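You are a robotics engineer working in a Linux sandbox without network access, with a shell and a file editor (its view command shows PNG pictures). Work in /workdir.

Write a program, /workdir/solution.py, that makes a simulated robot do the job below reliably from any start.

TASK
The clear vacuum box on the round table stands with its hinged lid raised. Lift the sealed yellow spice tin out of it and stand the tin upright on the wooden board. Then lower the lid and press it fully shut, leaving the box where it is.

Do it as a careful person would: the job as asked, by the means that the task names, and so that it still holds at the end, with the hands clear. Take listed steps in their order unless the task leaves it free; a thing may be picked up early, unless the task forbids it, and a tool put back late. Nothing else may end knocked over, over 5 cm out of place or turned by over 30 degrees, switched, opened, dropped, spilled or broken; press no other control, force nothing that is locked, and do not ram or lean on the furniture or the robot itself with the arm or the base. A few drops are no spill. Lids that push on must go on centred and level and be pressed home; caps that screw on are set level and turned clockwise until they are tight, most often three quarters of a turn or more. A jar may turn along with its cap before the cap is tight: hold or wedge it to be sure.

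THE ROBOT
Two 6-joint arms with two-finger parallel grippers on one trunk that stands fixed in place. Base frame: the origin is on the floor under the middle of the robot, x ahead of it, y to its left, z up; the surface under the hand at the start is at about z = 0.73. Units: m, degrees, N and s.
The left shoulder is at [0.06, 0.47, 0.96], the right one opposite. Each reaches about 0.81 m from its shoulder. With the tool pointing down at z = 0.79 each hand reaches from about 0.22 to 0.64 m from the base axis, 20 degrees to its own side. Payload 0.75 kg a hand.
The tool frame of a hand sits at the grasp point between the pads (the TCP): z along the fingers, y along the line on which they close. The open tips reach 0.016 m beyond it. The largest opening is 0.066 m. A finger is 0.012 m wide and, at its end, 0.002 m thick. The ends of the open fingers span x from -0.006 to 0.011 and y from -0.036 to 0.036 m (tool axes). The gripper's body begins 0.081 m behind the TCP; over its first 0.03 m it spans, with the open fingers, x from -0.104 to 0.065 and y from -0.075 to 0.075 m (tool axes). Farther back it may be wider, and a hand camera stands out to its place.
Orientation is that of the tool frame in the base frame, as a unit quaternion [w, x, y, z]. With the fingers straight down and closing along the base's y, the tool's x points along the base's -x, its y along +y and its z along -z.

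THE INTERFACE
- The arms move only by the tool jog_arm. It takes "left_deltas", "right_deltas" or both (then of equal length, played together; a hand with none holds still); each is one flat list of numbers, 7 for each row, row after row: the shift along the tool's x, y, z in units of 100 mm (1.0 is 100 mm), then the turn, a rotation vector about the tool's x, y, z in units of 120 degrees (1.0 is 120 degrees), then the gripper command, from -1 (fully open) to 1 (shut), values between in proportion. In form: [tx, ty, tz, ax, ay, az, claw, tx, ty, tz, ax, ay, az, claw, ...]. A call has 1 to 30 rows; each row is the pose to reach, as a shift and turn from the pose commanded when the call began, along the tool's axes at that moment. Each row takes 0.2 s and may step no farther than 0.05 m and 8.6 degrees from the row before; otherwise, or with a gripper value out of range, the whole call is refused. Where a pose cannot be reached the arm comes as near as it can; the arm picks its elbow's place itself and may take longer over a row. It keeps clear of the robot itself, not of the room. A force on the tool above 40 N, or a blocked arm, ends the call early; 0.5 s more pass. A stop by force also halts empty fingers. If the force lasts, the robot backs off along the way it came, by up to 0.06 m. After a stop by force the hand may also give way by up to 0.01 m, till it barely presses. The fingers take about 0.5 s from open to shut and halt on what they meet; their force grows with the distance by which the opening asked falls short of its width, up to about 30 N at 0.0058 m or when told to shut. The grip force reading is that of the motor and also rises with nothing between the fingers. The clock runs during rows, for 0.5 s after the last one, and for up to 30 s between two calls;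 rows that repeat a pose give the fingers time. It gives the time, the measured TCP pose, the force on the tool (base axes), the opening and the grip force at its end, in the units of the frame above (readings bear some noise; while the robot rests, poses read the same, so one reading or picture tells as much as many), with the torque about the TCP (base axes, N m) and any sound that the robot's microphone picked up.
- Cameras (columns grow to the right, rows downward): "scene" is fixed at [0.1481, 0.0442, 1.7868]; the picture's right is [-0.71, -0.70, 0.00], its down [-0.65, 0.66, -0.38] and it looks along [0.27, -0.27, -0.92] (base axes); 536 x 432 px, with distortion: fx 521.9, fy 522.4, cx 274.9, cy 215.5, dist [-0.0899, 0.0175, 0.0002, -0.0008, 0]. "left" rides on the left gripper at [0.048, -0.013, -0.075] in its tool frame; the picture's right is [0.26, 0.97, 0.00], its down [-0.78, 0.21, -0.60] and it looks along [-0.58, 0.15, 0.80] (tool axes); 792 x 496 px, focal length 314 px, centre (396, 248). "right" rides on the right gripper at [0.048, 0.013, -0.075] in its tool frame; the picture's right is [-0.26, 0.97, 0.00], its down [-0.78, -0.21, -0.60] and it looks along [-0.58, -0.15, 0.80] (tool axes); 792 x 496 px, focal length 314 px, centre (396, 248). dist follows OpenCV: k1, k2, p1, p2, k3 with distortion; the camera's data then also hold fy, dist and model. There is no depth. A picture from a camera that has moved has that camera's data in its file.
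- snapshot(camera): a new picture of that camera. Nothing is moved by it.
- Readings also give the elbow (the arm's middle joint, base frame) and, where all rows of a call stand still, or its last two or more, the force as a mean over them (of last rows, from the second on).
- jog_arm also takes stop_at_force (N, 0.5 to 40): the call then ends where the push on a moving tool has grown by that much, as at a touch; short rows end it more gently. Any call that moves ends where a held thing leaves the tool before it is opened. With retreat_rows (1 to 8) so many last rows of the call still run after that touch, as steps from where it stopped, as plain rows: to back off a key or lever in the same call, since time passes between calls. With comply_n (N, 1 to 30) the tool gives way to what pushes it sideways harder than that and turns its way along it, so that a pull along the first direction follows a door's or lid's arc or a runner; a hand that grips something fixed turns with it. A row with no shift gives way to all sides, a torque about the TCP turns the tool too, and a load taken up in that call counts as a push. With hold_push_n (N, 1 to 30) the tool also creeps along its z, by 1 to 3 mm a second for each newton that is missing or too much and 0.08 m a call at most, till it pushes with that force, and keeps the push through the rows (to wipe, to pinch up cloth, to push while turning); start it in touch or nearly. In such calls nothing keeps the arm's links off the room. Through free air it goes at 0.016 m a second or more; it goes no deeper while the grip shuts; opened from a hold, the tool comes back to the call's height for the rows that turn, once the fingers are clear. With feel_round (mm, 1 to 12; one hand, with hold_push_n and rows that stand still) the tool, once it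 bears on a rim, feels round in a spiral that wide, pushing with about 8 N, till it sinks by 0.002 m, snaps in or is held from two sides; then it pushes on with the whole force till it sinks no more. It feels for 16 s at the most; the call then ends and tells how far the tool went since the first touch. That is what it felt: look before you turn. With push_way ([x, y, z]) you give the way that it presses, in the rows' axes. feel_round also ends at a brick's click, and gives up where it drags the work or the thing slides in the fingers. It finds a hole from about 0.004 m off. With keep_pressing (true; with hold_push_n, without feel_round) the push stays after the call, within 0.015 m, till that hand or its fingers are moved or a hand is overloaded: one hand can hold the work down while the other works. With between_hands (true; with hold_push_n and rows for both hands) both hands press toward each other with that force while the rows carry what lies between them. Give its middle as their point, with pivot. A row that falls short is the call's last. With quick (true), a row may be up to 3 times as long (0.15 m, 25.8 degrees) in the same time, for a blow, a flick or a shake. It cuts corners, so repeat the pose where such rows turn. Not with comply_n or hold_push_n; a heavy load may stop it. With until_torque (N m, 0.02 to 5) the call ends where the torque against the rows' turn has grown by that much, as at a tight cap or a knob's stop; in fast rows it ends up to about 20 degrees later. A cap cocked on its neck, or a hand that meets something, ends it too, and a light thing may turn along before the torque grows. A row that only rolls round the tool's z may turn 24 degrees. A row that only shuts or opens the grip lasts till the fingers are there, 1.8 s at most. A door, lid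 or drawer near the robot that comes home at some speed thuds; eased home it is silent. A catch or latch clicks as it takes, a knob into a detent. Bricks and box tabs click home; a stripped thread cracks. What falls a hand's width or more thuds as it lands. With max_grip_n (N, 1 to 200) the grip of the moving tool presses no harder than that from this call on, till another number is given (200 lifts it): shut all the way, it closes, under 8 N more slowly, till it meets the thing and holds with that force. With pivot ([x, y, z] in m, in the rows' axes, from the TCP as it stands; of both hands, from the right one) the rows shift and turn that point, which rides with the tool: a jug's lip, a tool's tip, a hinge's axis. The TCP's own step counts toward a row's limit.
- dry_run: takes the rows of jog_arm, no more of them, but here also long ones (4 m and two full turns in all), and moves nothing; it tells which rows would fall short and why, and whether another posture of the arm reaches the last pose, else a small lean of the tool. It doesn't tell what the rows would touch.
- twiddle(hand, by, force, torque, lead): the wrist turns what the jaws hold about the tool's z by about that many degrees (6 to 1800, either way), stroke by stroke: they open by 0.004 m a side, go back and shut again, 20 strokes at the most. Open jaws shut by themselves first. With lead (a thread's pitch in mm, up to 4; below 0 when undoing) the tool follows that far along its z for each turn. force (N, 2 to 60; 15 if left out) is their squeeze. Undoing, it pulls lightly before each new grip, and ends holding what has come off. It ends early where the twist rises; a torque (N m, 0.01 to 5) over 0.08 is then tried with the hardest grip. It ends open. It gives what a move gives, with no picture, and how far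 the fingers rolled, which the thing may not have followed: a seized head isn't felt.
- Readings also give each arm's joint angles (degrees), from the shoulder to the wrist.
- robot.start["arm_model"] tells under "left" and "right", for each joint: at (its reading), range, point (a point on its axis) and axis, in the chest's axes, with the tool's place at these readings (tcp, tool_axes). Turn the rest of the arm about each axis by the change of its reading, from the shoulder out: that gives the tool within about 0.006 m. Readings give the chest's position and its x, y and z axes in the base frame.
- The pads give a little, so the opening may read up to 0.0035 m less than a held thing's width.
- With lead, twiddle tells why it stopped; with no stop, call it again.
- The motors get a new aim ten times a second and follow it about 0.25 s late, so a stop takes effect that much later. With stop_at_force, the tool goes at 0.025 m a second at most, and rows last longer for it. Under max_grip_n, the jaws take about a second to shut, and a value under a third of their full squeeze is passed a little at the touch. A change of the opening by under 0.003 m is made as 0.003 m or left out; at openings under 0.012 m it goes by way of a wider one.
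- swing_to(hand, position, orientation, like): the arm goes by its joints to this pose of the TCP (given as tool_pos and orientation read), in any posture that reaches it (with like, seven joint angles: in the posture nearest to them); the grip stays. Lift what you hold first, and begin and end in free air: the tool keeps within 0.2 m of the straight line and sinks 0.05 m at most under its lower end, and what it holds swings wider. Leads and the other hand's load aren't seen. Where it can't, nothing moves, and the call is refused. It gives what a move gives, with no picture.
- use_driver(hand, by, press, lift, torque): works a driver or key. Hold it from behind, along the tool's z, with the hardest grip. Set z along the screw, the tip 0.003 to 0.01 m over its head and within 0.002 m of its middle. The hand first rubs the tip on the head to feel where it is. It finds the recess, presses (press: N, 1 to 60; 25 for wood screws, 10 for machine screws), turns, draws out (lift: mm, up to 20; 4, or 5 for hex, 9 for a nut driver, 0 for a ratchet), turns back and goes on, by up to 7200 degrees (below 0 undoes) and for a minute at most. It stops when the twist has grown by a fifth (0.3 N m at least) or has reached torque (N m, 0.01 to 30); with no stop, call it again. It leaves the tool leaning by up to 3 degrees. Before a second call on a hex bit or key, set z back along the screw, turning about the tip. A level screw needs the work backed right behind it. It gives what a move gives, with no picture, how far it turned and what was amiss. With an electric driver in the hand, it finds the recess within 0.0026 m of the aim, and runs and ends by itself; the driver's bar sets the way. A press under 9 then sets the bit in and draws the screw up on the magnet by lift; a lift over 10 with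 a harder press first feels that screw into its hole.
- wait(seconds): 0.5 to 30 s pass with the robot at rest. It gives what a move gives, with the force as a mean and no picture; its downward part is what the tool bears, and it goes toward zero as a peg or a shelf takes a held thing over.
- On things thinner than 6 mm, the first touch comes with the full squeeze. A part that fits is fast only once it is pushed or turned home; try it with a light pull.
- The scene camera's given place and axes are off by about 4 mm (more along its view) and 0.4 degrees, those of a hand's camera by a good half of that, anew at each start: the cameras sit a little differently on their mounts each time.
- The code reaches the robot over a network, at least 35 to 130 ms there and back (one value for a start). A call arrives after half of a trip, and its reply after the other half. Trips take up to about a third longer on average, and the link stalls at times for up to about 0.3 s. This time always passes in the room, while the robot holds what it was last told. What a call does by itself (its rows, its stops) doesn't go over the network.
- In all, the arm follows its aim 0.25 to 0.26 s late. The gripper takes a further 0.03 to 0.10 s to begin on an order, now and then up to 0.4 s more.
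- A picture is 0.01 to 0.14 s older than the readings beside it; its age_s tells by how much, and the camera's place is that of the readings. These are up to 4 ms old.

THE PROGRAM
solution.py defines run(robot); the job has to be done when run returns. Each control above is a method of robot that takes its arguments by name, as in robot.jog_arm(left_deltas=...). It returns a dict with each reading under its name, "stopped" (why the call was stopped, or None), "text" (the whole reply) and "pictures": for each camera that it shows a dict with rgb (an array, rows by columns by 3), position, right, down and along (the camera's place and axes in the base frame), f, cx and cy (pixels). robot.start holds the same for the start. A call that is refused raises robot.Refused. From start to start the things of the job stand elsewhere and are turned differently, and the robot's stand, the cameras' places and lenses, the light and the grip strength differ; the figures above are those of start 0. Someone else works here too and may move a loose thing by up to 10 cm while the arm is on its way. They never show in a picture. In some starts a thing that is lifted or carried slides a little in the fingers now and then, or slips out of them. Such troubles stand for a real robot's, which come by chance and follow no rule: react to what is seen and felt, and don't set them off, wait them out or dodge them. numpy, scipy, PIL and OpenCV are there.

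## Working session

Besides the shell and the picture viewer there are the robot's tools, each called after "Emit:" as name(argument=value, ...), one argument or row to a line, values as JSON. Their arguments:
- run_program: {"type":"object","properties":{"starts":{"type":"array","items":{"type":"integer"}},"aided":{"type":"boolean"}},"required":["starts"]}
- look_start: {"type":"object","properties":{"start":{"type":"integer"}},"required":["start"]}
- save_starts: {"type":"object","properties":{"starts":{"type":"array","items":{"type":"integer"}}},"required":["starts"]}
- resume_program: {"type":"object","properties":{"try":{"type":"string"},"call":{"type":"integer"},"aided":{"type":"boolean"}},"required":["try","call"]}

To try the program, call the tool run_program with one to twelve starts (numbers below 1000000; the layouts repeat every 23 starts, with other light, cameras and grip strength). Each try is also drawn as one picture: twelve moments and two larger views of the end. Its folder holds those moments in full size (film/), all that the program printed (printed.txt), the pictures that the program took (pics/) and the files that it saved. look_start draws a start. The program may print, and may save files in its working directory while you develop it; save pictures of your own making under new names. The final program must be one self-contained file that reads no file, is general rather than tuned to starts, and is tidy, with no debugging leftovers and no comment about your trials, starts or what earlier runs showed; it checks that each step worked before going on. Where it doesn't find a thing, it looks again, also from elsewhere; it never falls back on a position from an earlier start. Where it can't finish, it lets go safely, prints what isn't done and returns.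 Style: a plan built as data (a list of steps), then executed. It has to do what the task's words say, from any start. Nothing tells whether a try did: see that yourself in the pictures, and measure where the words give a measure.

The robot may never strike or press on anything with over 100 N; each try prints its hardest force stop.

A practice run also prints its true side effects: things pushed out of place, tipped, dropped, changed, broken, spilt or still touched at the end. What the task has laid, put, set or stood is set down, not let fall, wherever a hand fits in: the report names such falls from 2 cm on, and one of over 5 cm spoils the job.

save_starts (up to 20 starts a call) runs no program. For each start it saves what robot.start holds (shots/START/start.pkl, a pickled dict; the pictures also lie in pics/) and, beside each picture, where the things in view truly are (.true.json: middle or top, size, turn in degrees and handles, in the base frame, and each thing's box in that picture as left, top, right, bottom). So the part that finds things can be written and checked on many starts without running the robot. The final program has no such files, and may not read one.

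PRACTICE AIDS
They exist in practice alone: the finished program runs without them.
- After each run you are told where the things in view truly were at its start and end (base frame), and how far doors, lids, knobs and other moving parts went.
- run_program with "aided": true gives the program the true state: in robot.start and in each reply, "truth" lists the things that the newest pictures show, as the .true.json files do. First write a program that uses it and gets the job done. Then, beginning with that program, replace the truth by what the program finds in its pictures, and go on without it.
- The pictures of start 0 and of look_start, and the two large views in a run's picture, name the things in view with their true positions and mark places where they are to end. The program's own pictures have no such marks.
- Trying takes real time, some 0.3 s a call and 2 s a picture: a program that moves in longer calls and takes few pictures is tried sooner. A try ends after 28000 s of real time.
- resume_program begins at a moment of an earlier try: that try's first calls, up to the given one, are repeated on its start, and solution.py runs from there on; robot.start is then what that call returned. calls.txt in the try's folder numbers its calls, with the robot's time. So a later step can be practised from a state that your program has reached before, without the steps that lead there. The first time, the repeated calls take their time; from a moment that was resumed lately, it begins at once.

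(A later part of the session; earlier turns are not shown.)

View /workdir/v/m0.png

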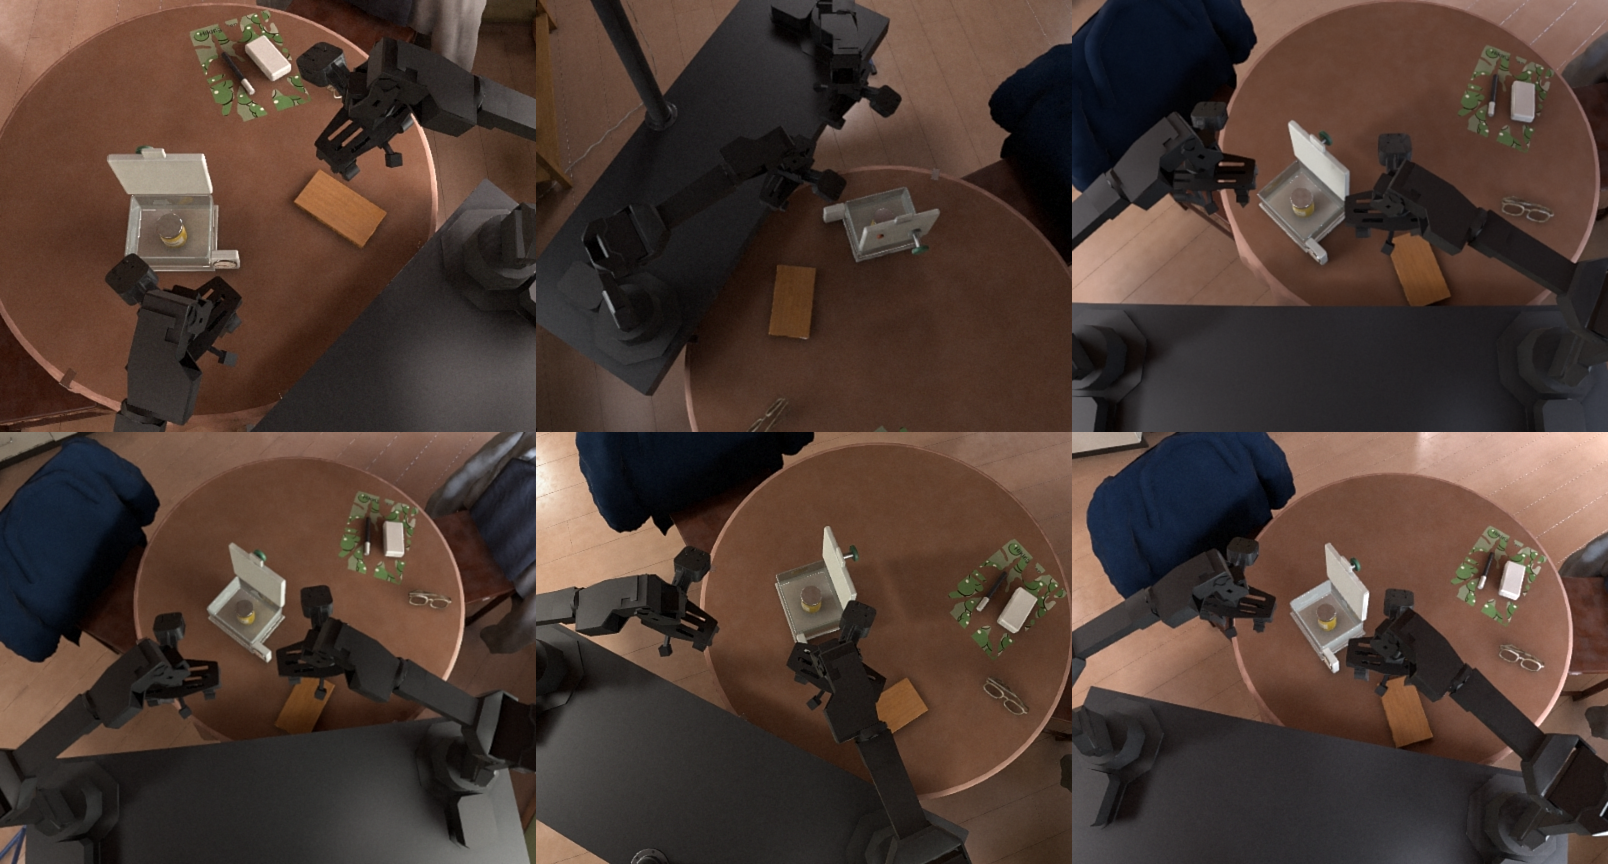

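View /workdir/v/m1.png

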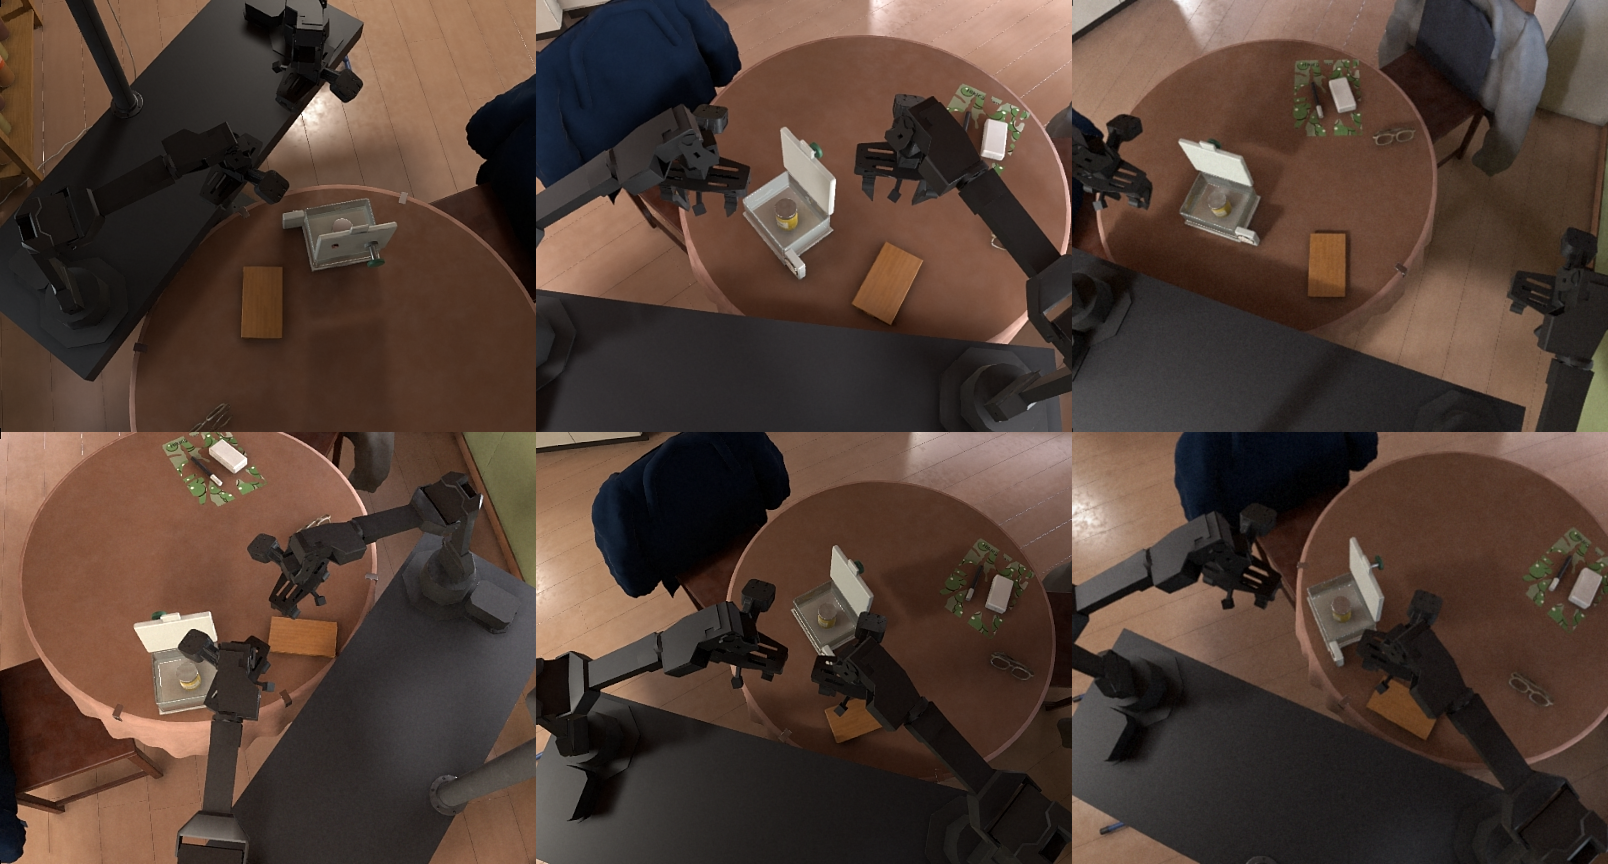

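View /workdir/v/m2.png

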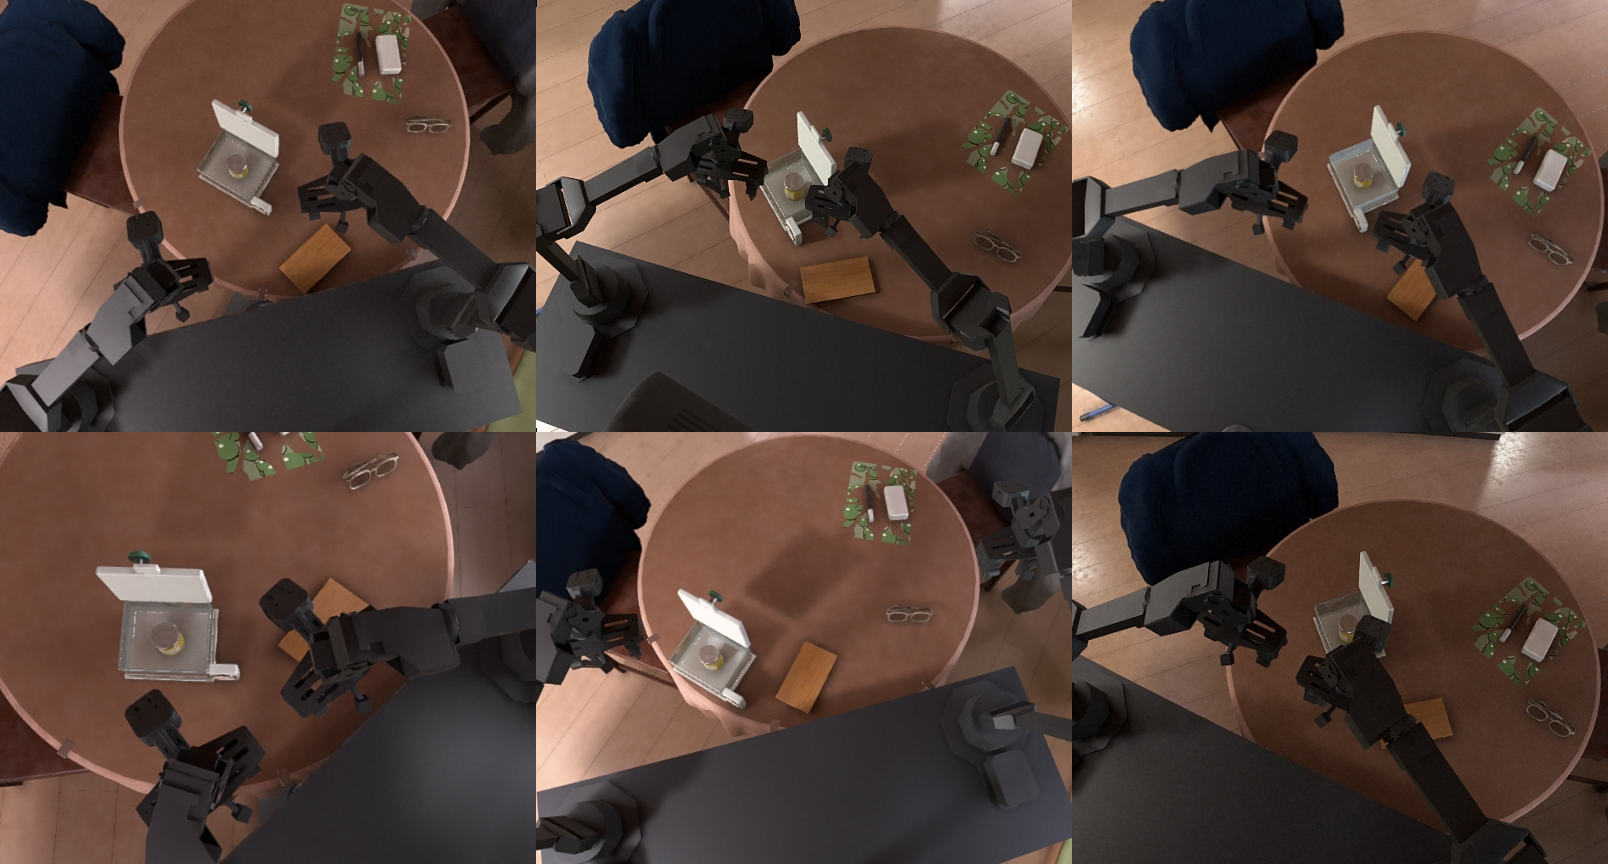

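View /workdir/v/m3.png

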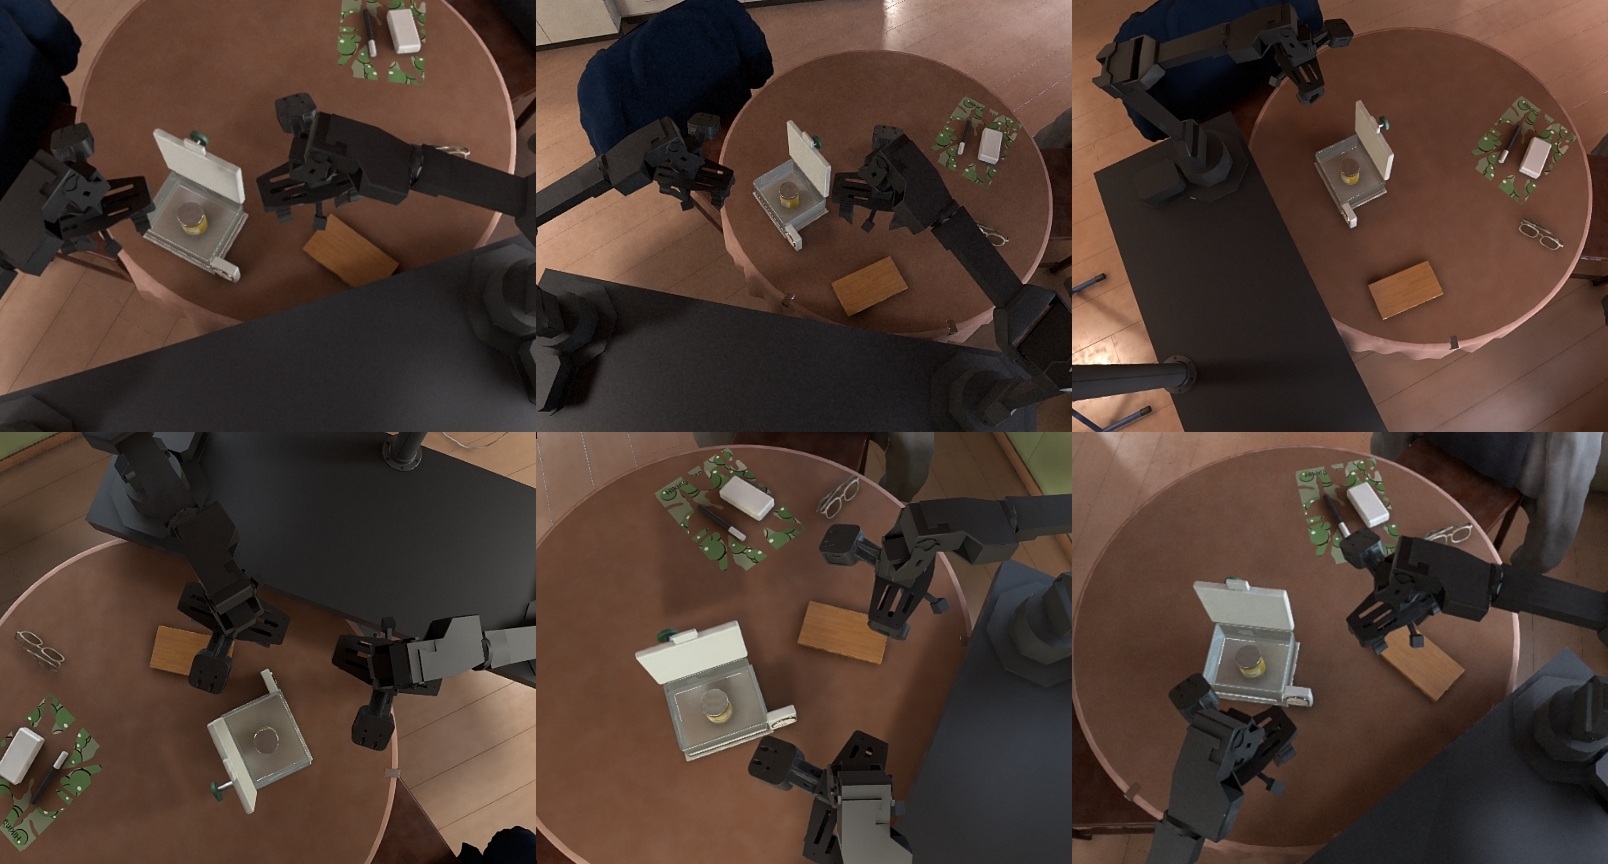

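```bash
cd /workdir; cat shots/1/pics/*.true.json; echo; cat shots/16/pics/*.true.json; echo;  cat shots/8/pics/*.true.json
```

```text
{"time_s": 0.0, "things": [{"name": "spice tin", "centre": [0.443, 0.052, 0.771], "size": [0.052, 0.052, 0.07], "yaw": -135.0, "tilt": 0, "foot_top_z": [0.736, 0.806], "box": [292, 158, 338, 215]}, {"name": "cheese board", "centre": [0.342, -0.235, 0.736], "size": [0.18, 0.1, 0.012], "yaw": -66.0, "tilt": 0, "foot_top_z": [0.73, 0.742], "box": [0, 0, 174, 95]}, {"name": "vacuum box lid", "centre": [0.491, 0.005, 0.899], "handles": [[0.49, 0.005, 0.985]], "moves": "turns", "axis": [0.71, 0.71, 0.0], "pivot": [0.496, -0.001, 0.822], "now": 90.0, "shut_open": [0.0, 90.0], "box": [218, 231, 314, 359]}, {"name": "vacuum box air key", "centre": [0.463, -0.038, 0.927], "handles": [[0.465, -0.041, 0.927]], "moves": "slides", "axis": [-0.71, 0.71, 0.0], "now": -0.0, "shut_open": [0.0, 0.003]}, {"name": "vacuum box pump", "centre": [0.552, 0.0, 0.887], "handles": [[0.561, -0.01, 0.887]], "moves": "slides", "axis": [-0.71, 0.71, 0.0], "now": -0.0, "shut_open": [0.0, 0.028]}, {"name": "vacuum box", "centre": [0.425, 0.035, 0.767], "size": [0.23, 0.15, 0.075], "yaw": -135.0, "tilt": 0, "foot_top_z": [0.73, 0.805], "box": [226, 51, 394, 259]}]}{"time_s": 0.0, "things": [{"name": "spice tin", "centre": [0.443, 0.052, 0.771], "size": [0.052, 0.052, 0.07], "yaw": -135.0, "tilt": 0, "foot_top_z": [0.736, 0.806], "box": [514, 150, 538, 156]}, {"name": "cheese board", "centre": [0.342, -0.235, 0.736], "size": [0.18, 0.1, 0.012], "yaw": -66.0, "tilt": 0, "foot_top_z": [0.73, 0.742], "box": [240, 71, 384, 208]}, {"name": "vacuum box lid", "centre": [0.491, 0.005, 0.899], "handles": [[0.49, 0.005, 0.985]], "moves": "turns", "axis": [0.71, 0.71, 0.0], "pivot":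 [0.496, -0.001, 0.822], "now": 90.0, "shut_open": [0.0, 90.0], "box": [455, 203, 583, 347]}, {"name": "vacuum box air key", "centre": [0.463, -0.038, 0.927], "handles": [[0.465, -0.041, 0.927]], "moves": "slides", "axis": [-0.71, 0.71, 0.0], "now": -0.0, "shut_open": [0.0, 0.003]}, {"name": "vacuum box pump", "centre": [0.552, 0.0, 0.887], "handles": [[0.561, -0.01, 0.887]], "moves": "slides", "axis": [-0.71, 0.71, 0.0], "now": -0.0, "shut_open": [0.0, 0.028], "box": [502, 301, 527, 318]}, {"name": "vacuum box", "centre": [0.425, 0.035, 0.767], "size": [0.23, 0.15, 0.075], "yaw": -135.0, "tilt": 0, "foot_top_z": [0.73, 0.805], "box": [442, 64, 608, 242]}]}{"time_s": 0.0, "things": [{"name": "spice tin", "centre": [0.443, 0.052, 0.771], "size": [0.052, 0.052, 0.07], "yaw": -135.0, "tilt": 0, "foot_top_z": [0.736, 0.806], "box": [335, 209, 359, 226]}, {"name": "cheese board", "centre": [0.342, -0.235, 0.736], "size": [0.18, 0.1, 0.012], "yaw": -66.0, "tilt": 0, "foot_top_z": [0.73, 0.742], "box": [233, 265, 280, 339]}, {"name": "vacuum box lid", "centre": [0.491, 0.005, 0.899], "handles": [[0.49, 0.005, 0.985]], "moves": "turns", "axis": [0.71, 0.71, 0.0], "pivot": [0.496, -0.001, 0.822], "now": 90.0, "shut_open": [0.0, 90.0], "box": [323, 209, 404, 251]}, {"name": "vacuum box air key", "centre": [0.463, -0.038, 0.927], "handles": [[0.465, -0.041, 0.927]], "moves": "slides", "axis": [-0.71, 0.71, 0.0], "now": -0.0, "shut_open": [0.0, 0.003], "box": [341, 234, 348, 239]}, {"name": "vacuum box pump", "centre": [0.552, 0.0, 0.887], "handles": [[0.561, -0.01, 0.887]], "moves": "slides", "axis": [-0.71, 0.71, 0.0], "now": -0.0, "shut_open": [0.0, 0.028], "box": [376, 233, 393, 254]}, {"name": "vacuum box", "centre": [0.425, 0.035, 0.767], "size": [0.23, 0.15, 0.075], "yaw": -135.0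, "tilt": 0, "foot_top_z": [0.73, 0.805], "box": [288, 187, 387, 262]}]}
{"time_s": 0.0, "things": [{"name": "spice tin", "centre": [0.42, 0.146, 0.771], "size": [0.052, 0.052, 0.07], "yaw": -135.0, "tilt": 0, "foot_top_z": [0.736, 0.806], "box": [256, 97, 312, 152]}, {"name": "cheese board", "centre": [0.315, -0.091, 0.736], "size": [0.18, 0.1, 0.012], "yaw": 139.0, "tilt": 0, "foot_top_z": [0.73, 0.742], "box": [6, 0, 126, 60]}, {"name": "vacuum box lid", "centre": [0.468, 0.098, 0.899], "handles": [[0.467, 0.098, 0.985]], "moves": "turns", "axis": [0.71, 0.71, 0.0], "pivot": [0.473, 0.093, 0.822], "now": 90.0, "shut_open": [0.0, 90.0], "box": [51, 96, 286, 295]}, {"name": "vacuum box pump", "centre": [0.529, 0.093, 0.887], "handles": [[0.539, 0.083, 0.887]], "moves": "slides", "axis": [-0.71, 0.71, 0.0], "now": -0.0, "shut_open": [0.0, 0.028]}, {"name": "vacuum box", "centre": [0.402, 0.128, 0.767], "size": [0.23, 0.15, 0.075], "yaw": -135.0, "tilt": 0, "foot_top_z": [0.73, 0.805], "box": [183, 0, 374, 209]}, {"name": "folded glasses", "centre": [0.42, -0.42, 0.751], "size": [0.138, 0.05, 0.041], "yaw": -105.0, "tilt": 0, "foot_top_z": [0.73, 0.771]}]}{"time_s": 0.0, "things": [{"name": "spice tin", "centre": [0.42, 0.146, 0.771], "size": [0.052, 0.052, 0.07], "yaw": -135.0, "tilt": 0, "foot_top_z": [0.736, 0.806]}, {"name": "cheese board", "centre": [0.315, -0.091, 0.736], "size": [0.18, 0.1, 0.012], "yaw": 139.0, "tilt": 0, "foot_top_z": [0.73, 0.742], "box": [624, 0, 735, 60]}, {"name": "vacuum box lid", "centre": [0.468, 0.098, 0.899], "handles": [[0.467, 0.098, 0.985]], "moves": "turns", "axis": [0.71, 0.71, 0.0], "pivot": [0.473, 0.093, 0.822], "now": 90.0, "shut_open": [0.0, 90.0]}, {"name": "vacuum box pump", "centre": [0.529, 0.093, 0.887], "handles": [[0.539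, 0.083, 0.887]], "moves": "slides", "axis": [-0.71, 0.71, 0.0], "now": -0.0, "shut_open": [0.0, 0.028]}, {"name": "vacuum box", "centre": [0.402, 0.128, 0.767], "size": [0.23, 0.15, 0.075], "yaw": -135.0, "tilt": 0, "foot_top_z": [0.73, 0.805]}, {"name": "folded glasses", "centre": [0.42, -0.42, 0.751], "size": [0.138, 0.05, 0.041], "yaw": -105.0, "tilt": 0, "foot_top_z": [0.73, 0.771], "box": [413, 114, 505, 147]}]}{"time_s": 0.0, "things": [{"name": "spice tin", "centre": [0.42, 0.146, 0.771], "size": [0.052, 0.052, 0.07], "yaw": -135.0, "tilt": 0, "foot_top_z": [0.736, 0.806], "box": [163, 213, 188, 239]}, {"name": "cheese board", "centre": [0.315, -0.091, 0.736], "size": [0.18, 0.1, 0.012], "yaw": 139.0, "tilt": 0, "foot_top_z": [0.73, 0.742], "box": [239, 209, 301, 282]}, {"name": "vacuum box lid", "centre": [0.468, 0.098, 0.899], "handles": [[0.467, 0.098, 0.985]], "moves": "turns", "axis": [0.71, 0.71, 0.0], "pivot": [0.473, 0.093, 0.822], "now": 90.0, "shut_open": [0.0, 90.0], "box": [141, 156, 215, 216]}, {"name": "vacuum box pump", "centre": [0.529, 0.093, 0.887], "handles": [[0.539, 0.083, 0.887]], "moves": "slides", "axis": [-0.71, 0.71, 0.0], "now": -0.0, "shut_open": [0.0, 0.028], "box": [172, 158, 187, 173]}, {"name": "vacuum box", "centre": [0.402, 0.128, 0.767], "size": [0.23, 0.15, 0.075], "yaw": -135.0, "tilt": 0, "foot_top_z": [0.73, 0.805], "box": [132, 188, 220, 277]}, {"name": "folded glasses", "centre": [0.42, -0.42, 0.751], "size": [0.138, 0.05, 0.041], "yaw": -105.0, "tilt": 0, "foot_top_z": [0.73, 0.771], "box": [350, 173, 397, 190]}]}
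{"time_s": 0.0, "things": [{"name": "spice tin", "centre": [0.436, 0.3, 0.771], "size": [0.052, 0.052, 0.07], "yaw": -90.0, "tilt": 0, "foot_top_z": [0.736, 0.806], "box": [348, 165, 387, 216]}, {"name": "cheese board", "centre": [0.378, -0.045, 0.736], "size": [0.18, 0.1, 0.012], "yaw": -162.0, "tilt": 0, "foot_top_z": [0.73, 0.742], "box": [56, 0, 197, 144]}, {"name": "vacuum box lid", "centre": [0.503, 0.301, 0.899], "handles": [[0.503, 0.3, 0.985]], "moves": "turns", "axis": [0.0, 1.0, 0.0], "pivot": [0.511, 0.3, 0.822], "now": 90.0, "shut_open": [0.0, 90.0], "box": [258, 228, 414, 340]}, {"name": "vacuum box pump", "centre": [0.551, 0.34, 0.887], "handles": [[0.564, 0.34, 0.887]], "moves": "slides", "axis": [-1.0, 0.0, 0.0], "now": -0.0, "shut_open": [0.0, 0.028]}, {"name": "vacuum box", "centre": [0.436, 0.275, 0.767], "size": [0.23, 0.15, 0.075], "yaw": -90.0, "tilt": 0, "foot_top_z": [0.73, 0.805], "box": [270, 110, 440, 250]}]}{"time_s": 0.0, "things": [{"name": "spice tin", "centre": [0.436, 0.3, 0.771], "size": [0.052, 0.052, 0.07], "yaw": -90.0, "tilt": 0, "foot_top_z": [0.736, 0.806]}, {"name": "cheese board", "centre": [0.378, -0.045, 0.736], "size": [0.18, 0.1, 0.012], "yaw": -162.0, "tilt": 0, "foot_top_z": [0.73, 0.742], "box": [723, 0, 792, 88]}, {"name": "vacuum box lid", "centre": [0.503, 0.301, 0.899], "handles": [[0.503, 0.3, 0.985]], "moves": "turns", "axis": [0.0, 1.0, 0.0], "pivot": [0.511, 0.3, 0.822], "now": 90.0, "shut_open": [0.0, 90.0]}, {"name": "vacuum box pump", "centre": [0.551, 0.34, 0.887], "handles": [[0.564, 0.34, 0.887]], "moves": "slides", "axis": [-1.0, 0.0, 0.0], "now": -0.0, "shut_open": [0.0, 0.028]}, {"name": "vacuum box", "centre": [0.436, 0.275, 0.767], "size": [0.23, 0.15, 0.075], "yaw": -90.0, "tilt": 0, "foot_top_z": [0.73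, 0.805]}]}{"time_s": 0.0, "things": [{"name": "spice tin", "centre": [0.436, 0.3, 0.771], "size": [0.052, 0.052, 0.07], "yaw": -90.0, "tilt": 0, "foot_top_z": [0.736, 0.806], "box": [135, 191, 160, 217]}, {"name": "cheese board", "centre": [0.378, -0.045, 0.736], "size": [0.18, 0.1, 0.012], "yaw": -162.0, "tilt": 0, "foot_top_z": [0.73, 0.742], "box": [236, 233, 274, 297]}, {"name": "vacuum box lid", "centre": [0.503, 0.301, 0.899], "handles": [[0.503, 0.3, 0.985]], "moves": "turns", "axis": [0.0, 1.0, 0.0], "pivot": [0.511, 0.3, 0.822], "now": 90.0, "shut_open": [0.0, 90.0], "box": [106, 137, 182, 186]}, {"name": "vacuum box pump", "centre": [0.551, 0.34, 0.887], "handles": [[0.564, 0.34, 0.887]], "moves": "slides", "axis": [-1.0, 0.0, 0.0], "now": -0.0, "shut_open": [0.0, 0.028], "box": [135, 138, 150, 150]}, {"name": "vacuum box", "centre": [0.436, 0.275, 0.767], "size": [0.23, 0.15, 0.075], "yaw": -90.0, "tilt": 0, "foot_top_z": [0.73, 0.805], "box": [108, 171, 189, 246]}]}
```

```bash
cd /workdir; python3 -c "
import cv2,numpy as np,json
ims=[]
for i in [1,6,22,15,21,7]:
    a=cv2.imread(f'shots/{i}/pics/000_scene.png')
    th={t['name']:t for t in json.load(open(f'shots/{i}/pics/000_scene.true.json'))['things']}
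    b=th['spice tin']['box']; c=((b[0]+b[2])//2,(b[1]+b[3])//2)
    a=cv2.getRectSubPix(a,(180,180),(c[0],c[1]))
    a=np.clip(a*1.3,0,255).astype('uint8')
    ims.append(cv2.resize(a,None,fx=3,fy=3,interpolation=cv2.INTER_CUBIC))
cv2.imwrite('v/z.png',np.vstack([np.hstack(ims[:3]),np.hstack(ims[3:])]))
ims=[cv2.imread(f'shots/{i}/pics/000_{c}.png') for i,c in [(1,'left'),(8,'left'),(13,'right'),(20,'left')]]
cv2.imwrite('v/h.png',np.vstack([np.hstack(ims[:2]),np.hstack(ims[2:])]))
"
```

```text
(no output)
```

View /workdir/v/z.png

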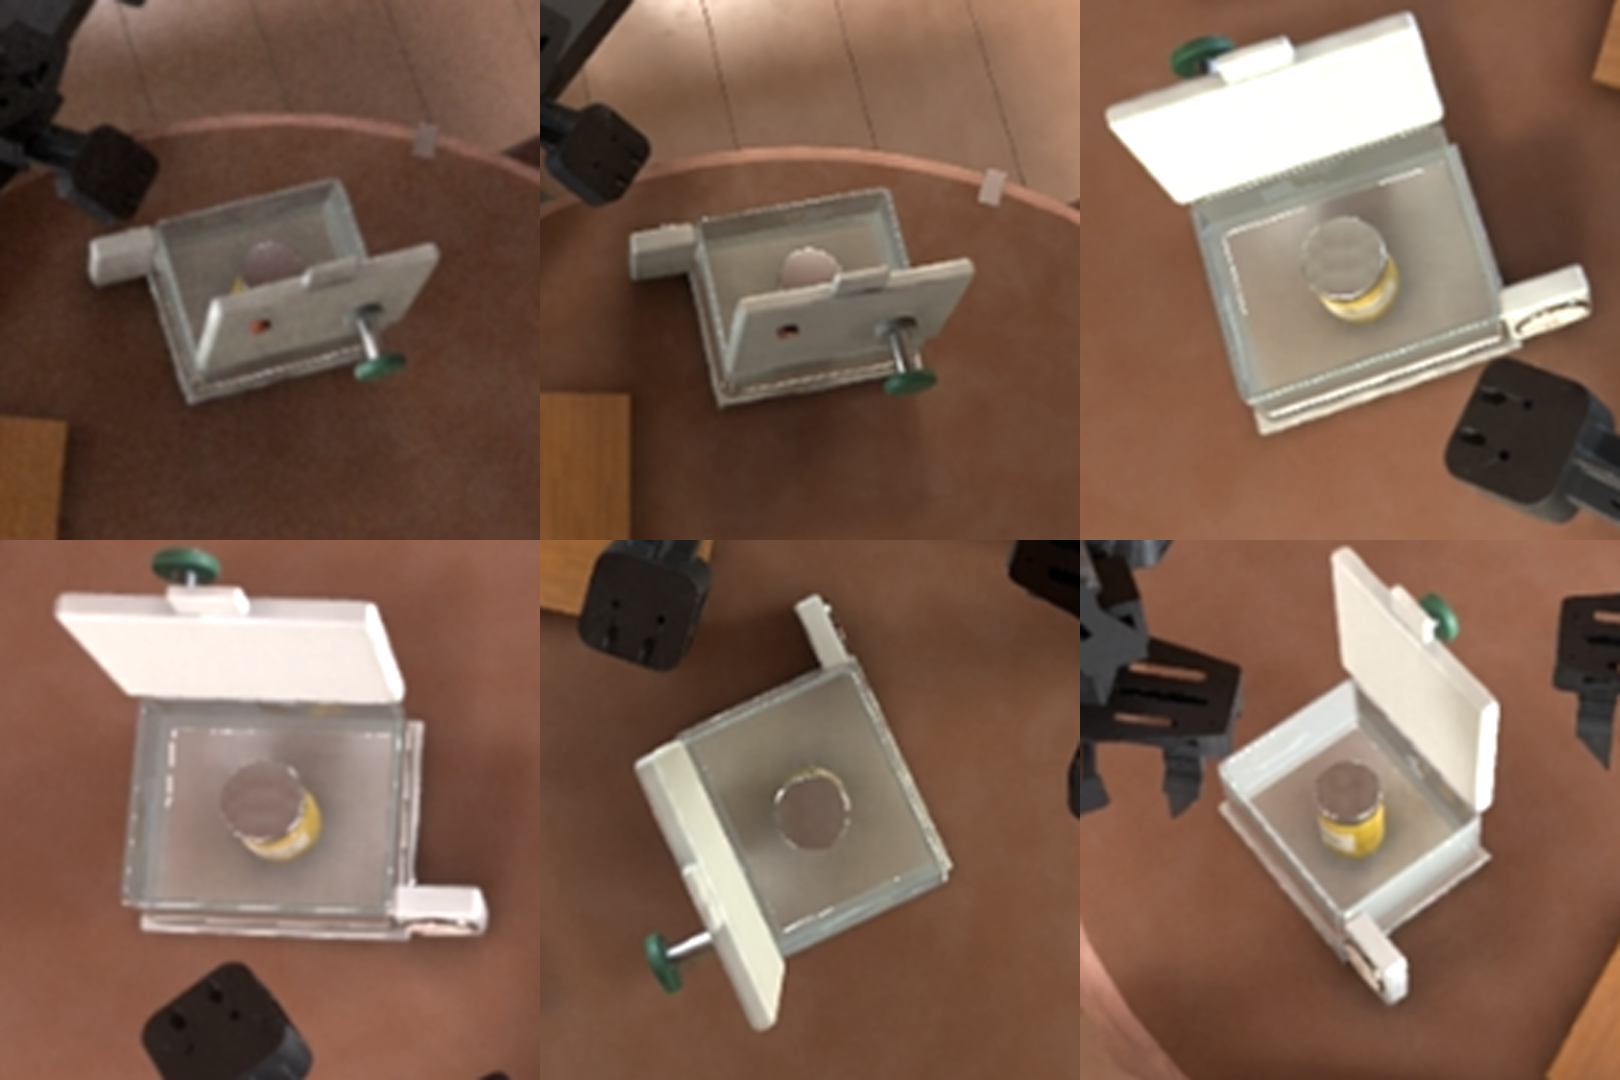

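View /workdir/v/h.png

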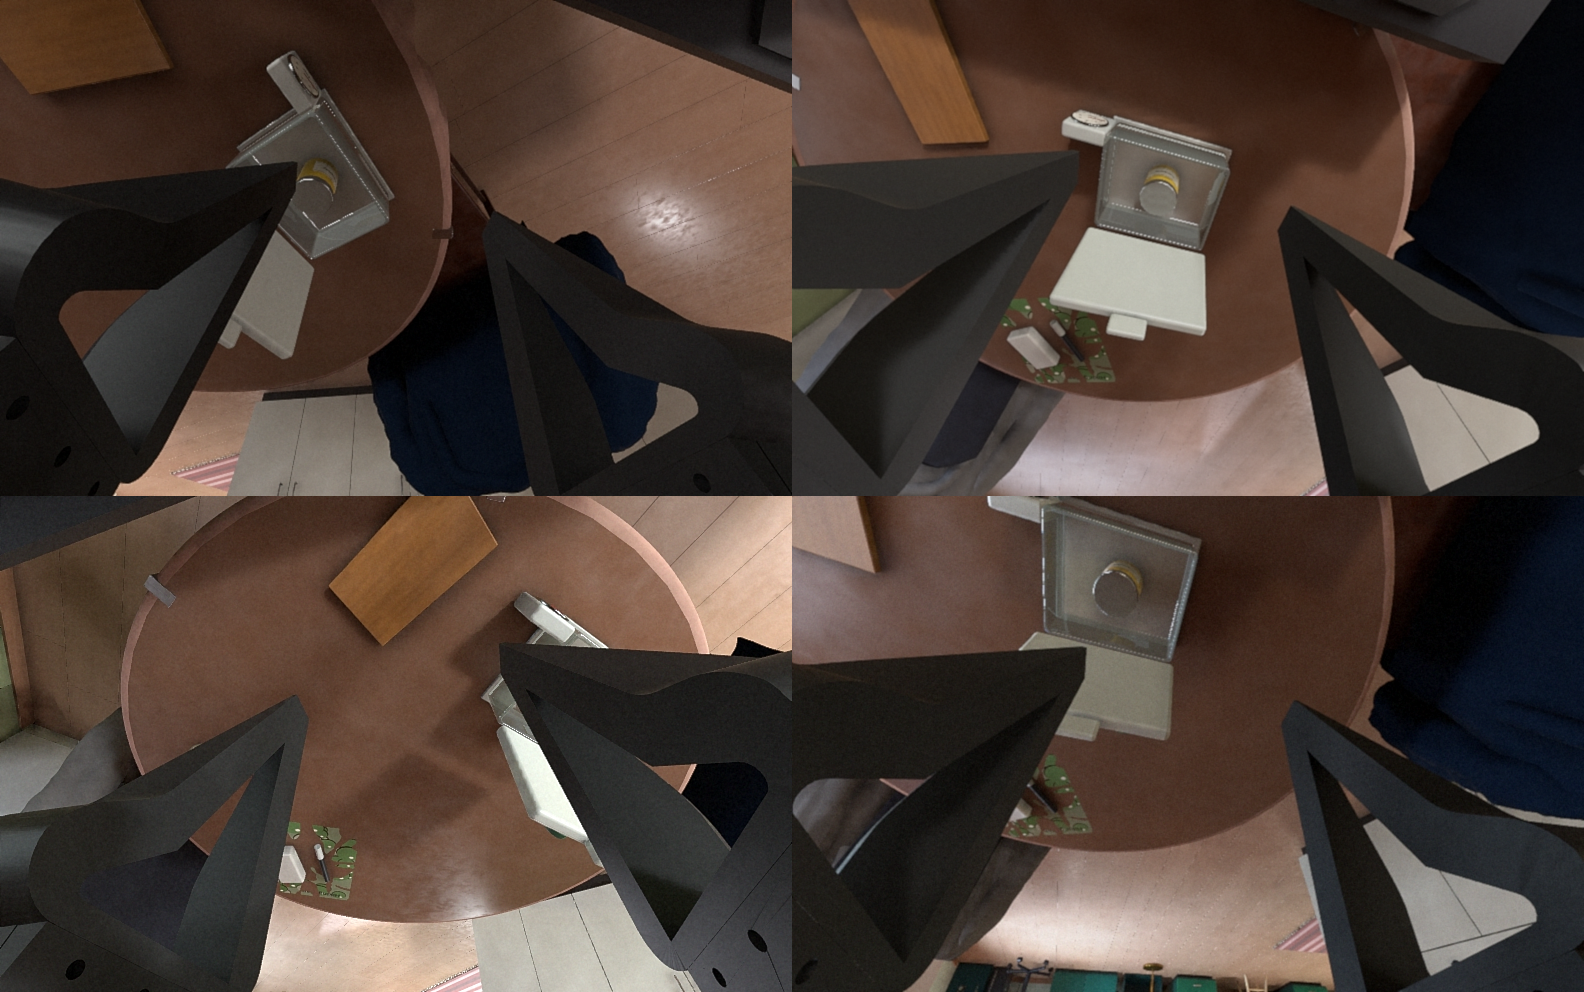

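```bash
cd /workdir; cat > dev.py <<'E'
import json,pickle,numpy as np,cv2
from scipy.spatial.transform import Rotation as Rot
def load(i):
    s=pickle.load(open(f'shots/{i}/start.pkl','rb'))
    th={}
    for c in ['left','right','scene']:
        for t in json.load(open(f'shots/{i}/pics/000_{c}.true.json'))['things']: th[t['name']]=t
    return s,th
def proj(p,X):
    R=np.array([p['right'],p['down'],p['along']]); c=(np.asarray(X)-p['position'])@R.T
    x=c[...,:2]/c[...,2:]
    if 'dist' in p:
        k1,k2,p1,p2,k3=p['dist']; r2=(x**2).sum(-1,keepdims=True)
        u,v=x[...,:1],x[...,1:]
        x=x*(1+k1*r2+k2*r2**2+k3*r2**3)+np.concatenate([2*p1*u*v+p2*(r2+2*u*u),p1*(r2+2*v*v)+2*p2*u*v],-1)
    return x*[p['f'],p.get('fy',p['f'])]+[p['cx'],p['cy']]
def boardpts(b):
    y=np.radians(b['yaw']);u=np.array([np.cos(y),np.sin(y),0]);v=np.array([-np.sin(y),np.cos(y),0])
    return np.array([b['centre']+s*.09*u+t*.05*v+[0,0,z] for s in(-1,1) for t in(-1,1) for z in(-.006,.006)])
E
cat > t1.py <<'E'
from dev import *
for i in range(0,24):
    s,th=load(i)
    out=[]
    for c in ['scene','left','right']:
        t={t['name']:t for t in json.load(open(f'shots/{i}/pics/000_{c}.true.json'))['things']}
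        b=t.get('cheese board')
        if b and 'box' in b:
            q=proj(s['pictures'][c],boardpts(b)); bb=np.r_[q.min(0),q.max(0)]
            out.append(f"{c} {np.round(np.array(b['box'])-bb).astype(int)}")
    p=s['pictures']['left']
    print(i,out,p['f'],p['cx'],p['cy'],'dist' in p, s['pictures']['right']['f'])
E
python3 t1.py
```

```text
0 ['scene [ 1  0  0 -1]', 'left [113  89 -22  -3]', 'right [17 -8 16 -9]'] 314.0 396.0 248.0 False 314.0
1 ['scene [ 0  1 -1  0]', 'left [ 25  22 -15 -17]', 'right [-13  -2 -13  -6]'] 314.0 396.0 248.0 False 314.0
2 ['scene [ 5  8 -1 -2]', 'left [177 275  16  29]', 'right [ -6  -9  -4 -14]'] 314.0 396.0 248.0 False 314.0
3 ['scene [ 1  9  1 -6]', 'left [ 29 135  15  22]', 'right [  7  46   3 -17]'] 314.0 396.0 248.0 False 314.0
4 ['scene [ 28  -2   1 -16]', 'left [ 79  92  -7 -21]', 'right [-1 -8  6 -5]'] 314.0 396.0 248.0 False 314.0
5 ['scene [-1  1 -1 -1]', 'left [125 238 -46 -23]', 'right [ 1 10 -5  6]'] 314.0 396.0 248.0 False 314.0
6 ['scene [ 0 -1  1  0]', 'left [ 2  5  0 -2]', 'right [-4  7 -5  3]'] 314.0 396.0 248.0 False 314.0
7 ['scene [ 5 -2  5 -3]', 'left [-14 133 -43   3]', 'right [-12  66 -20   1]'] 314.0 396.0 248.0 False 314.0
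8 ['scene [ 0 -2  0 -2]', 'left [37 26 13  4]', 'right [ 50  81   9 -29]'] 314.0 396.0 248.0 False 314.0
9 ['scene [ 2 -1  2 -2]', 'left [ 76 110   6 -18]', 'right [ 4  2  2 -3]'] 314.0 396.0 248.0 False 314.0
10 ['scene [  1  13 -14   4]', 'left [ 9 54  1  6]', 'right [21  3 18  2]'] 314.0 396.0 248.0 False 314.0
11 ['scene [ 3  3 -3  2]', 'left [ 75 154 -20  -5]', 'right [-1 -8  0 -4]'] 314.0 396.0 248.0 False 314.0
12 ['scene [ 2 -1  1 -1]', 'left [ 56 131 -85 -32]', 'right [ -6 187 -62   8]'] 314.0 396.0 248.0 False 314.0
13 ['scene [ 0 -4  0 -4]', 'left [69 91 33 10]', 'right [11 30 11 -7]'] 314.0 396.0 248.0 False 314.0
14 ['scene [  0  15 -20   3]', 'left [ 62 160  33  14]', 'right [ 3 28 -3 18]'] 314.0 396.0 248.0 False 314.0
15 ['scene [-5  1 -5 -5]', 'left [14 36  3 16]', 'right [3 4 1 0]'] 314.0 396.0 248.0 False 314.0
16 ['scene [1 2 1 1]', 'left [ 17 190 -54   5]', 'right [ 14 151 -80 -20]'] 314.0 396.0 248.0 False 314.0
17 ['scene [ 9  0  1 -1]', 'left [ 22  11  11 -12]', 'right [  4  10 -10   6]'] 314.0 396.0 248.0 False 314.0
18 ['scene [ -1   0  -1 -15]', 'left [240 355  -6  10]', 'right [ 9 22  5 -1]'] 314.0 396.0 248.0 False 314.0
19 ['scene [-2  1 -3  0]', 'left [ 96 175  -6  24]', 'right [-4 29 -7 -5]'] 314.0 396.0 248.0 False 314.0
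20 ['scene [ 2 -2  0 -2]', 'left [ 46 112 -16 -27]', 'right [26 60 -3 -5]'] 314.0 396.0 248.0 False 314.0
21 ['scene [-2  0 -2 -8]', 'left [ 22   2 -11  -1]', 'right [-15 -23 -11 -19]'] 314.0 396.0 248.0 False 314.0
22 ['scene [-4  4 -8  2]', 'left [ 23   1   5 -17]', 'right [ -7  14 -10  10]'] 314.0 396.0 248.0 False 314.0
23 ['scene [ 7  5  0 -3]', 'left [102  86 -26  -8]', 'right [ 18 -10  15 -10]'] 314.0 396.0 248.0 False 314.0
```

```bash
cd /workdir; cat > lib0.py <<'E'
import numpy as np, cv2, pickle, time
from scipy.spatial.transform import Rotation as Rot
np.set_printoptions(precision=4,suppress=True,linewidth=150)
def q2R(q): return Rot.from_quat([q[1],q[2],q[3],q[0]]).as_matrix()
def R2q(R):
    q=Rot.from_matrix(R).as_quat(); return [float(q[3]),*map(float,q[:3])]
def toolR(az,tilt,roll=0):
    return (Rot.from_euler('z',az,degrees=True)*Rot.from_euler('y',180-tilt,degrees=True)*Rot.from_euler('z',roll,degrees=True)).as_matrix()
class B:
    def __init__(s,robot):
        s.r=robot; s.st=dict(robot.start); s.grip={'left':-1,'right':-1}; s.log=[]
    def upd(s,r):
        s.st.update(r); s.log.append({k:v for k,v in r.items() if k!='pictures'}); return r
    def pose(s,h): return np.array(s.st[h+'_tool_pos']),q2R(s.st[h+'_orientation'])
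    def rows(s,h,path,grip=None):
        p0,R0=s.pose(h); out=[]
        g=s.grip[h] if grip is None else grip; s.grip[h]=g
        for p,R in path:
            out+=[*(R0.T@(p-p0)*10),*(Rot.from_matrix(R0.T@R).as_rotvec(degrees=True)/120),g]
        return [float(x) for x in out]
    def move(s,h,p,R=None,step=.03,ang=7,grip=None,hold=0,**kw):
        p0,R0=s.pose(h); p=np.array(p,float); R=R0 if R is None else R
        rv=Rot.from_matrix(R0.T@R).as_rotvec()
        n=max(1,int(np.ceil(max(np.linalg.norm(p-p0)/step,np.degrees(np.linalg.norm(rv))/ang))))
        n=min(n,30-hold)
        path=[(p0+(p-p0)*k/n,R0@Rot.from_rotvec(rv*k/n).as_matrix()) for k in range(1,n+1)]
        path+=[path[-1]]*hold
        r=s.upd(s.r.jog_arm(**{h+'_deltas':s.rows(h,path,grip)},**kw))
        s.say(h,p,R); return r
    def say(s,h,p,R):
        p1,R1=s.pose(h)
        print(f"t={s.st['clock']:.1f} {h} at {p1} err {np.round((p1-p)*1000,1)} rot {np.round(Rot.from_matrix(R1@R.T).as_rotvec(degrees=True),1)} F {s.st[h+'_ft_force']} o {s.st[h+'_opening']} q {s.st[h+'_joint angles']} stop {s.st['stopped']}")
    def swing(s,h,p,R,**kw):
        r=s.upd(s.r.swing_to(hand=h,position=[float(x) for x in p],orientation=R2q(R),**kw)); s.say(h,np.array(p),R); return r
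    def snap(s,c):
        r=s.upd(s.r.snapshot(camera=c)); return r['pictures'][c]
E
cat > e1.py <<'E'
def run(robot):
    b=B(robot)
    r=b.swing('left',[0.33,0.47,1.15],toolR(0,0)); print(r['text'])
    r=b.move('right',[0.40,-0.2,1.25],toolR(45,45)); print(r['text'], r['pictures'].keys())
    for roll in (0,90,-90):
        b.move('right',[0.42,-0.12,1.30],toolR(45,90,roll))
        b.move('right',[0.42,-0.12,1.30],toolR(45,90,roll))
        t=time.time();p=b.snap('scene');print(time.time()-t)
        pickle.dump((p,b.pose('right')),open(f'g{roll}.pkl','wb'))
    print(robot.snapshot(camera='left')['text'])
    print(robot.dry_run(right_deltas=[0,0,5,0,0,0,-1]))
E
cat lib0.py e1.py > solution.py
```

```text
(no output)
```

Emit:
run_program(
  starts=[0],
  aided=true,
)

```text
start 0: the program ran to its end; ended at 18 s after 13 calls; force stops 0; side effects: none; picture: runs/003_start0/film.png
truly, at the start (base frame, m): spice tin middle [0.573, -0.078, 0.771], turned -135.0 degrees; cheese board middle [0.366, -0.378, 0.736], turned -172.0 degrees; vacuum box lid middle [0.621, -0.125, 0.899], turned to 90.0 degrees (shut 0.0, open 90.0)
truly, at the end (base frame, m): spice tin middle [0.573, -0.078, 0.771], turned -135.0 degrees; cheese board middle [0.366, -0.378, 0.736], turned -172.0 degrees; vacuum box lid middle [0.621, -0.125, 0.899], turned to 90.0 degrees (shut 0.0, open 90.0)
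truly, parts that move: vacuum box lid turns from 0 (shut) to 90 (open) degrees: 90 at the start, 90 to 90 on the way, 90 at the end
joint angles: [0.2, -13.2, 0.0, 88.2, 0.0, 106.6, 0.1]
left_elbow: [0.05, 0.47, 1.266]
right_tool_pos: [0.402, -0.1981, 1.2428]
right_orientation: [0.345, -0.352, 0.858, 0.143]
right_ft_force: [7.4, 6.9, 8.4]
right_wrist_torque: [-0.3, 0.25, -0.04]
right_opening: 0.066
right_gripper_force: 0.0
right_joint angles: [35.5, -6.4, 0.0, 72.3, 6.9, 70.7, -8.9]
right_elbow: [0.0811, -0.4549, 1.2651]
right joints allow a turn about the tool's z of: [180.0, -160.0]
chest position: [0.0001, 0.0, 0.9601]
chest axes: [[1.0, 0.0, 0.0], [0.0, 1.0, 0.0], [0.0, 0.0, 1.0]] dict_keys([])
t=6.5 right at [ 0.4148 -0.1259  1.313 ] err [-5.2 -5.9 13. ] rot [ 0.4 -1.2  0.2] F [-0.4, -0.1, 6.6] o 0.066 q [43.4, -11.7, 0.0, 93.3, 14.8, 7.4, -15.2] stop None
t=7.3 right at [ 0.4197 -0.1205  1.3016] err [-0.3 -0.5  1.6] rot [ 0.4 -0.2  0.1] F [2.1, -1.0, 5.7] o 0.066 q [43.6, -10.5, 0.0, 93.9, 13.9, 6.5, -13.7] stop None
0.5331921577453613
t=10.6 right at [ 0.4207 -0.1182  1.2963] err [ 0.7  1.8 -3.7] rot [ 0.   0.5 -0.1] F [-3.1, -2.9, 0.1] o 0.066 q [43.9, -10.1, 0.0, 94.1, 9.2, 6.4, 81.2] stop None
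t=11.4 right at [ 0.4197 -0.1171  1.2962] err [-0.3  2.9 -3.8] rot [-0.3  0.   0.4] F [-4.1, -1.4, -4.6] o 0.066 q [43.8, -10.1, 0.0, 94.1, 14.4, 6.5, 75.4] stop None
0.5127048492431641
t=17.2 right at [ 0.4215 -0.1189  1.2958] err [ 1.5  1.1 -4.2] rot [-0.4  0.3 -0.1] F [-4.0, -0.6, -5.2] o 0.066 q [43.6, -10.1, 0.0, 94.0, 11.2, 6.8, -101.2] stop None
t=18.0 right at [ 0.4212 -0.1186  1.2957] err [ 1.2  1.4 -4.3] rot [-0.6  0.3  0.2] F [-3.6, -0.4, -6.2] o 0.066 q [43.6, -10.1, 0.0, 93.9, 12.7, 7.0, -102.8] stop None
0.5624599456787109
taken
{'stopped': None, 'text': 'right hand would fall short: row 1 (row 1: the arm is stretched; short by 0.305 m and 0.0 degrees; no clear posture reaches the last pose from here)', 'right hand would fall short': 'row 1 (row 1: the arm is stretched; short by 0.305 m and 0.0 degrees; no clear posture reaches the last pose from here)', 'truth': [{'name': 'spice tin', 'centre': [0.573, -0.078, 0.771], 'size': [0.052, 0.052, 0.07], 'yaw': -135.0, 'tilt': 0, 'foot_top_z': [0.736, 0.806]}, {'name': 'cheese board', 'centre': [0.366, -0.378, 0.736], 'size': [0.18, 0.1, 0.012], 'yaw': -172.0, 'tilt': 0, 'foot_top_z': [0.73, 0.742]}, {'name': 'vacuum box lid', 'centre': [0.621, -0.125, 0.899], 'handles': [[0.62, -0.125, 0.985]], 'moves': 'turns', 'axis': [0.71, 0.71, 0.0], 'pivot': [0.626, -0.131, 0.822], 'now': 90.0, 'shut_open': [0.0, 90.0]}], 'pictures': {}}
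```

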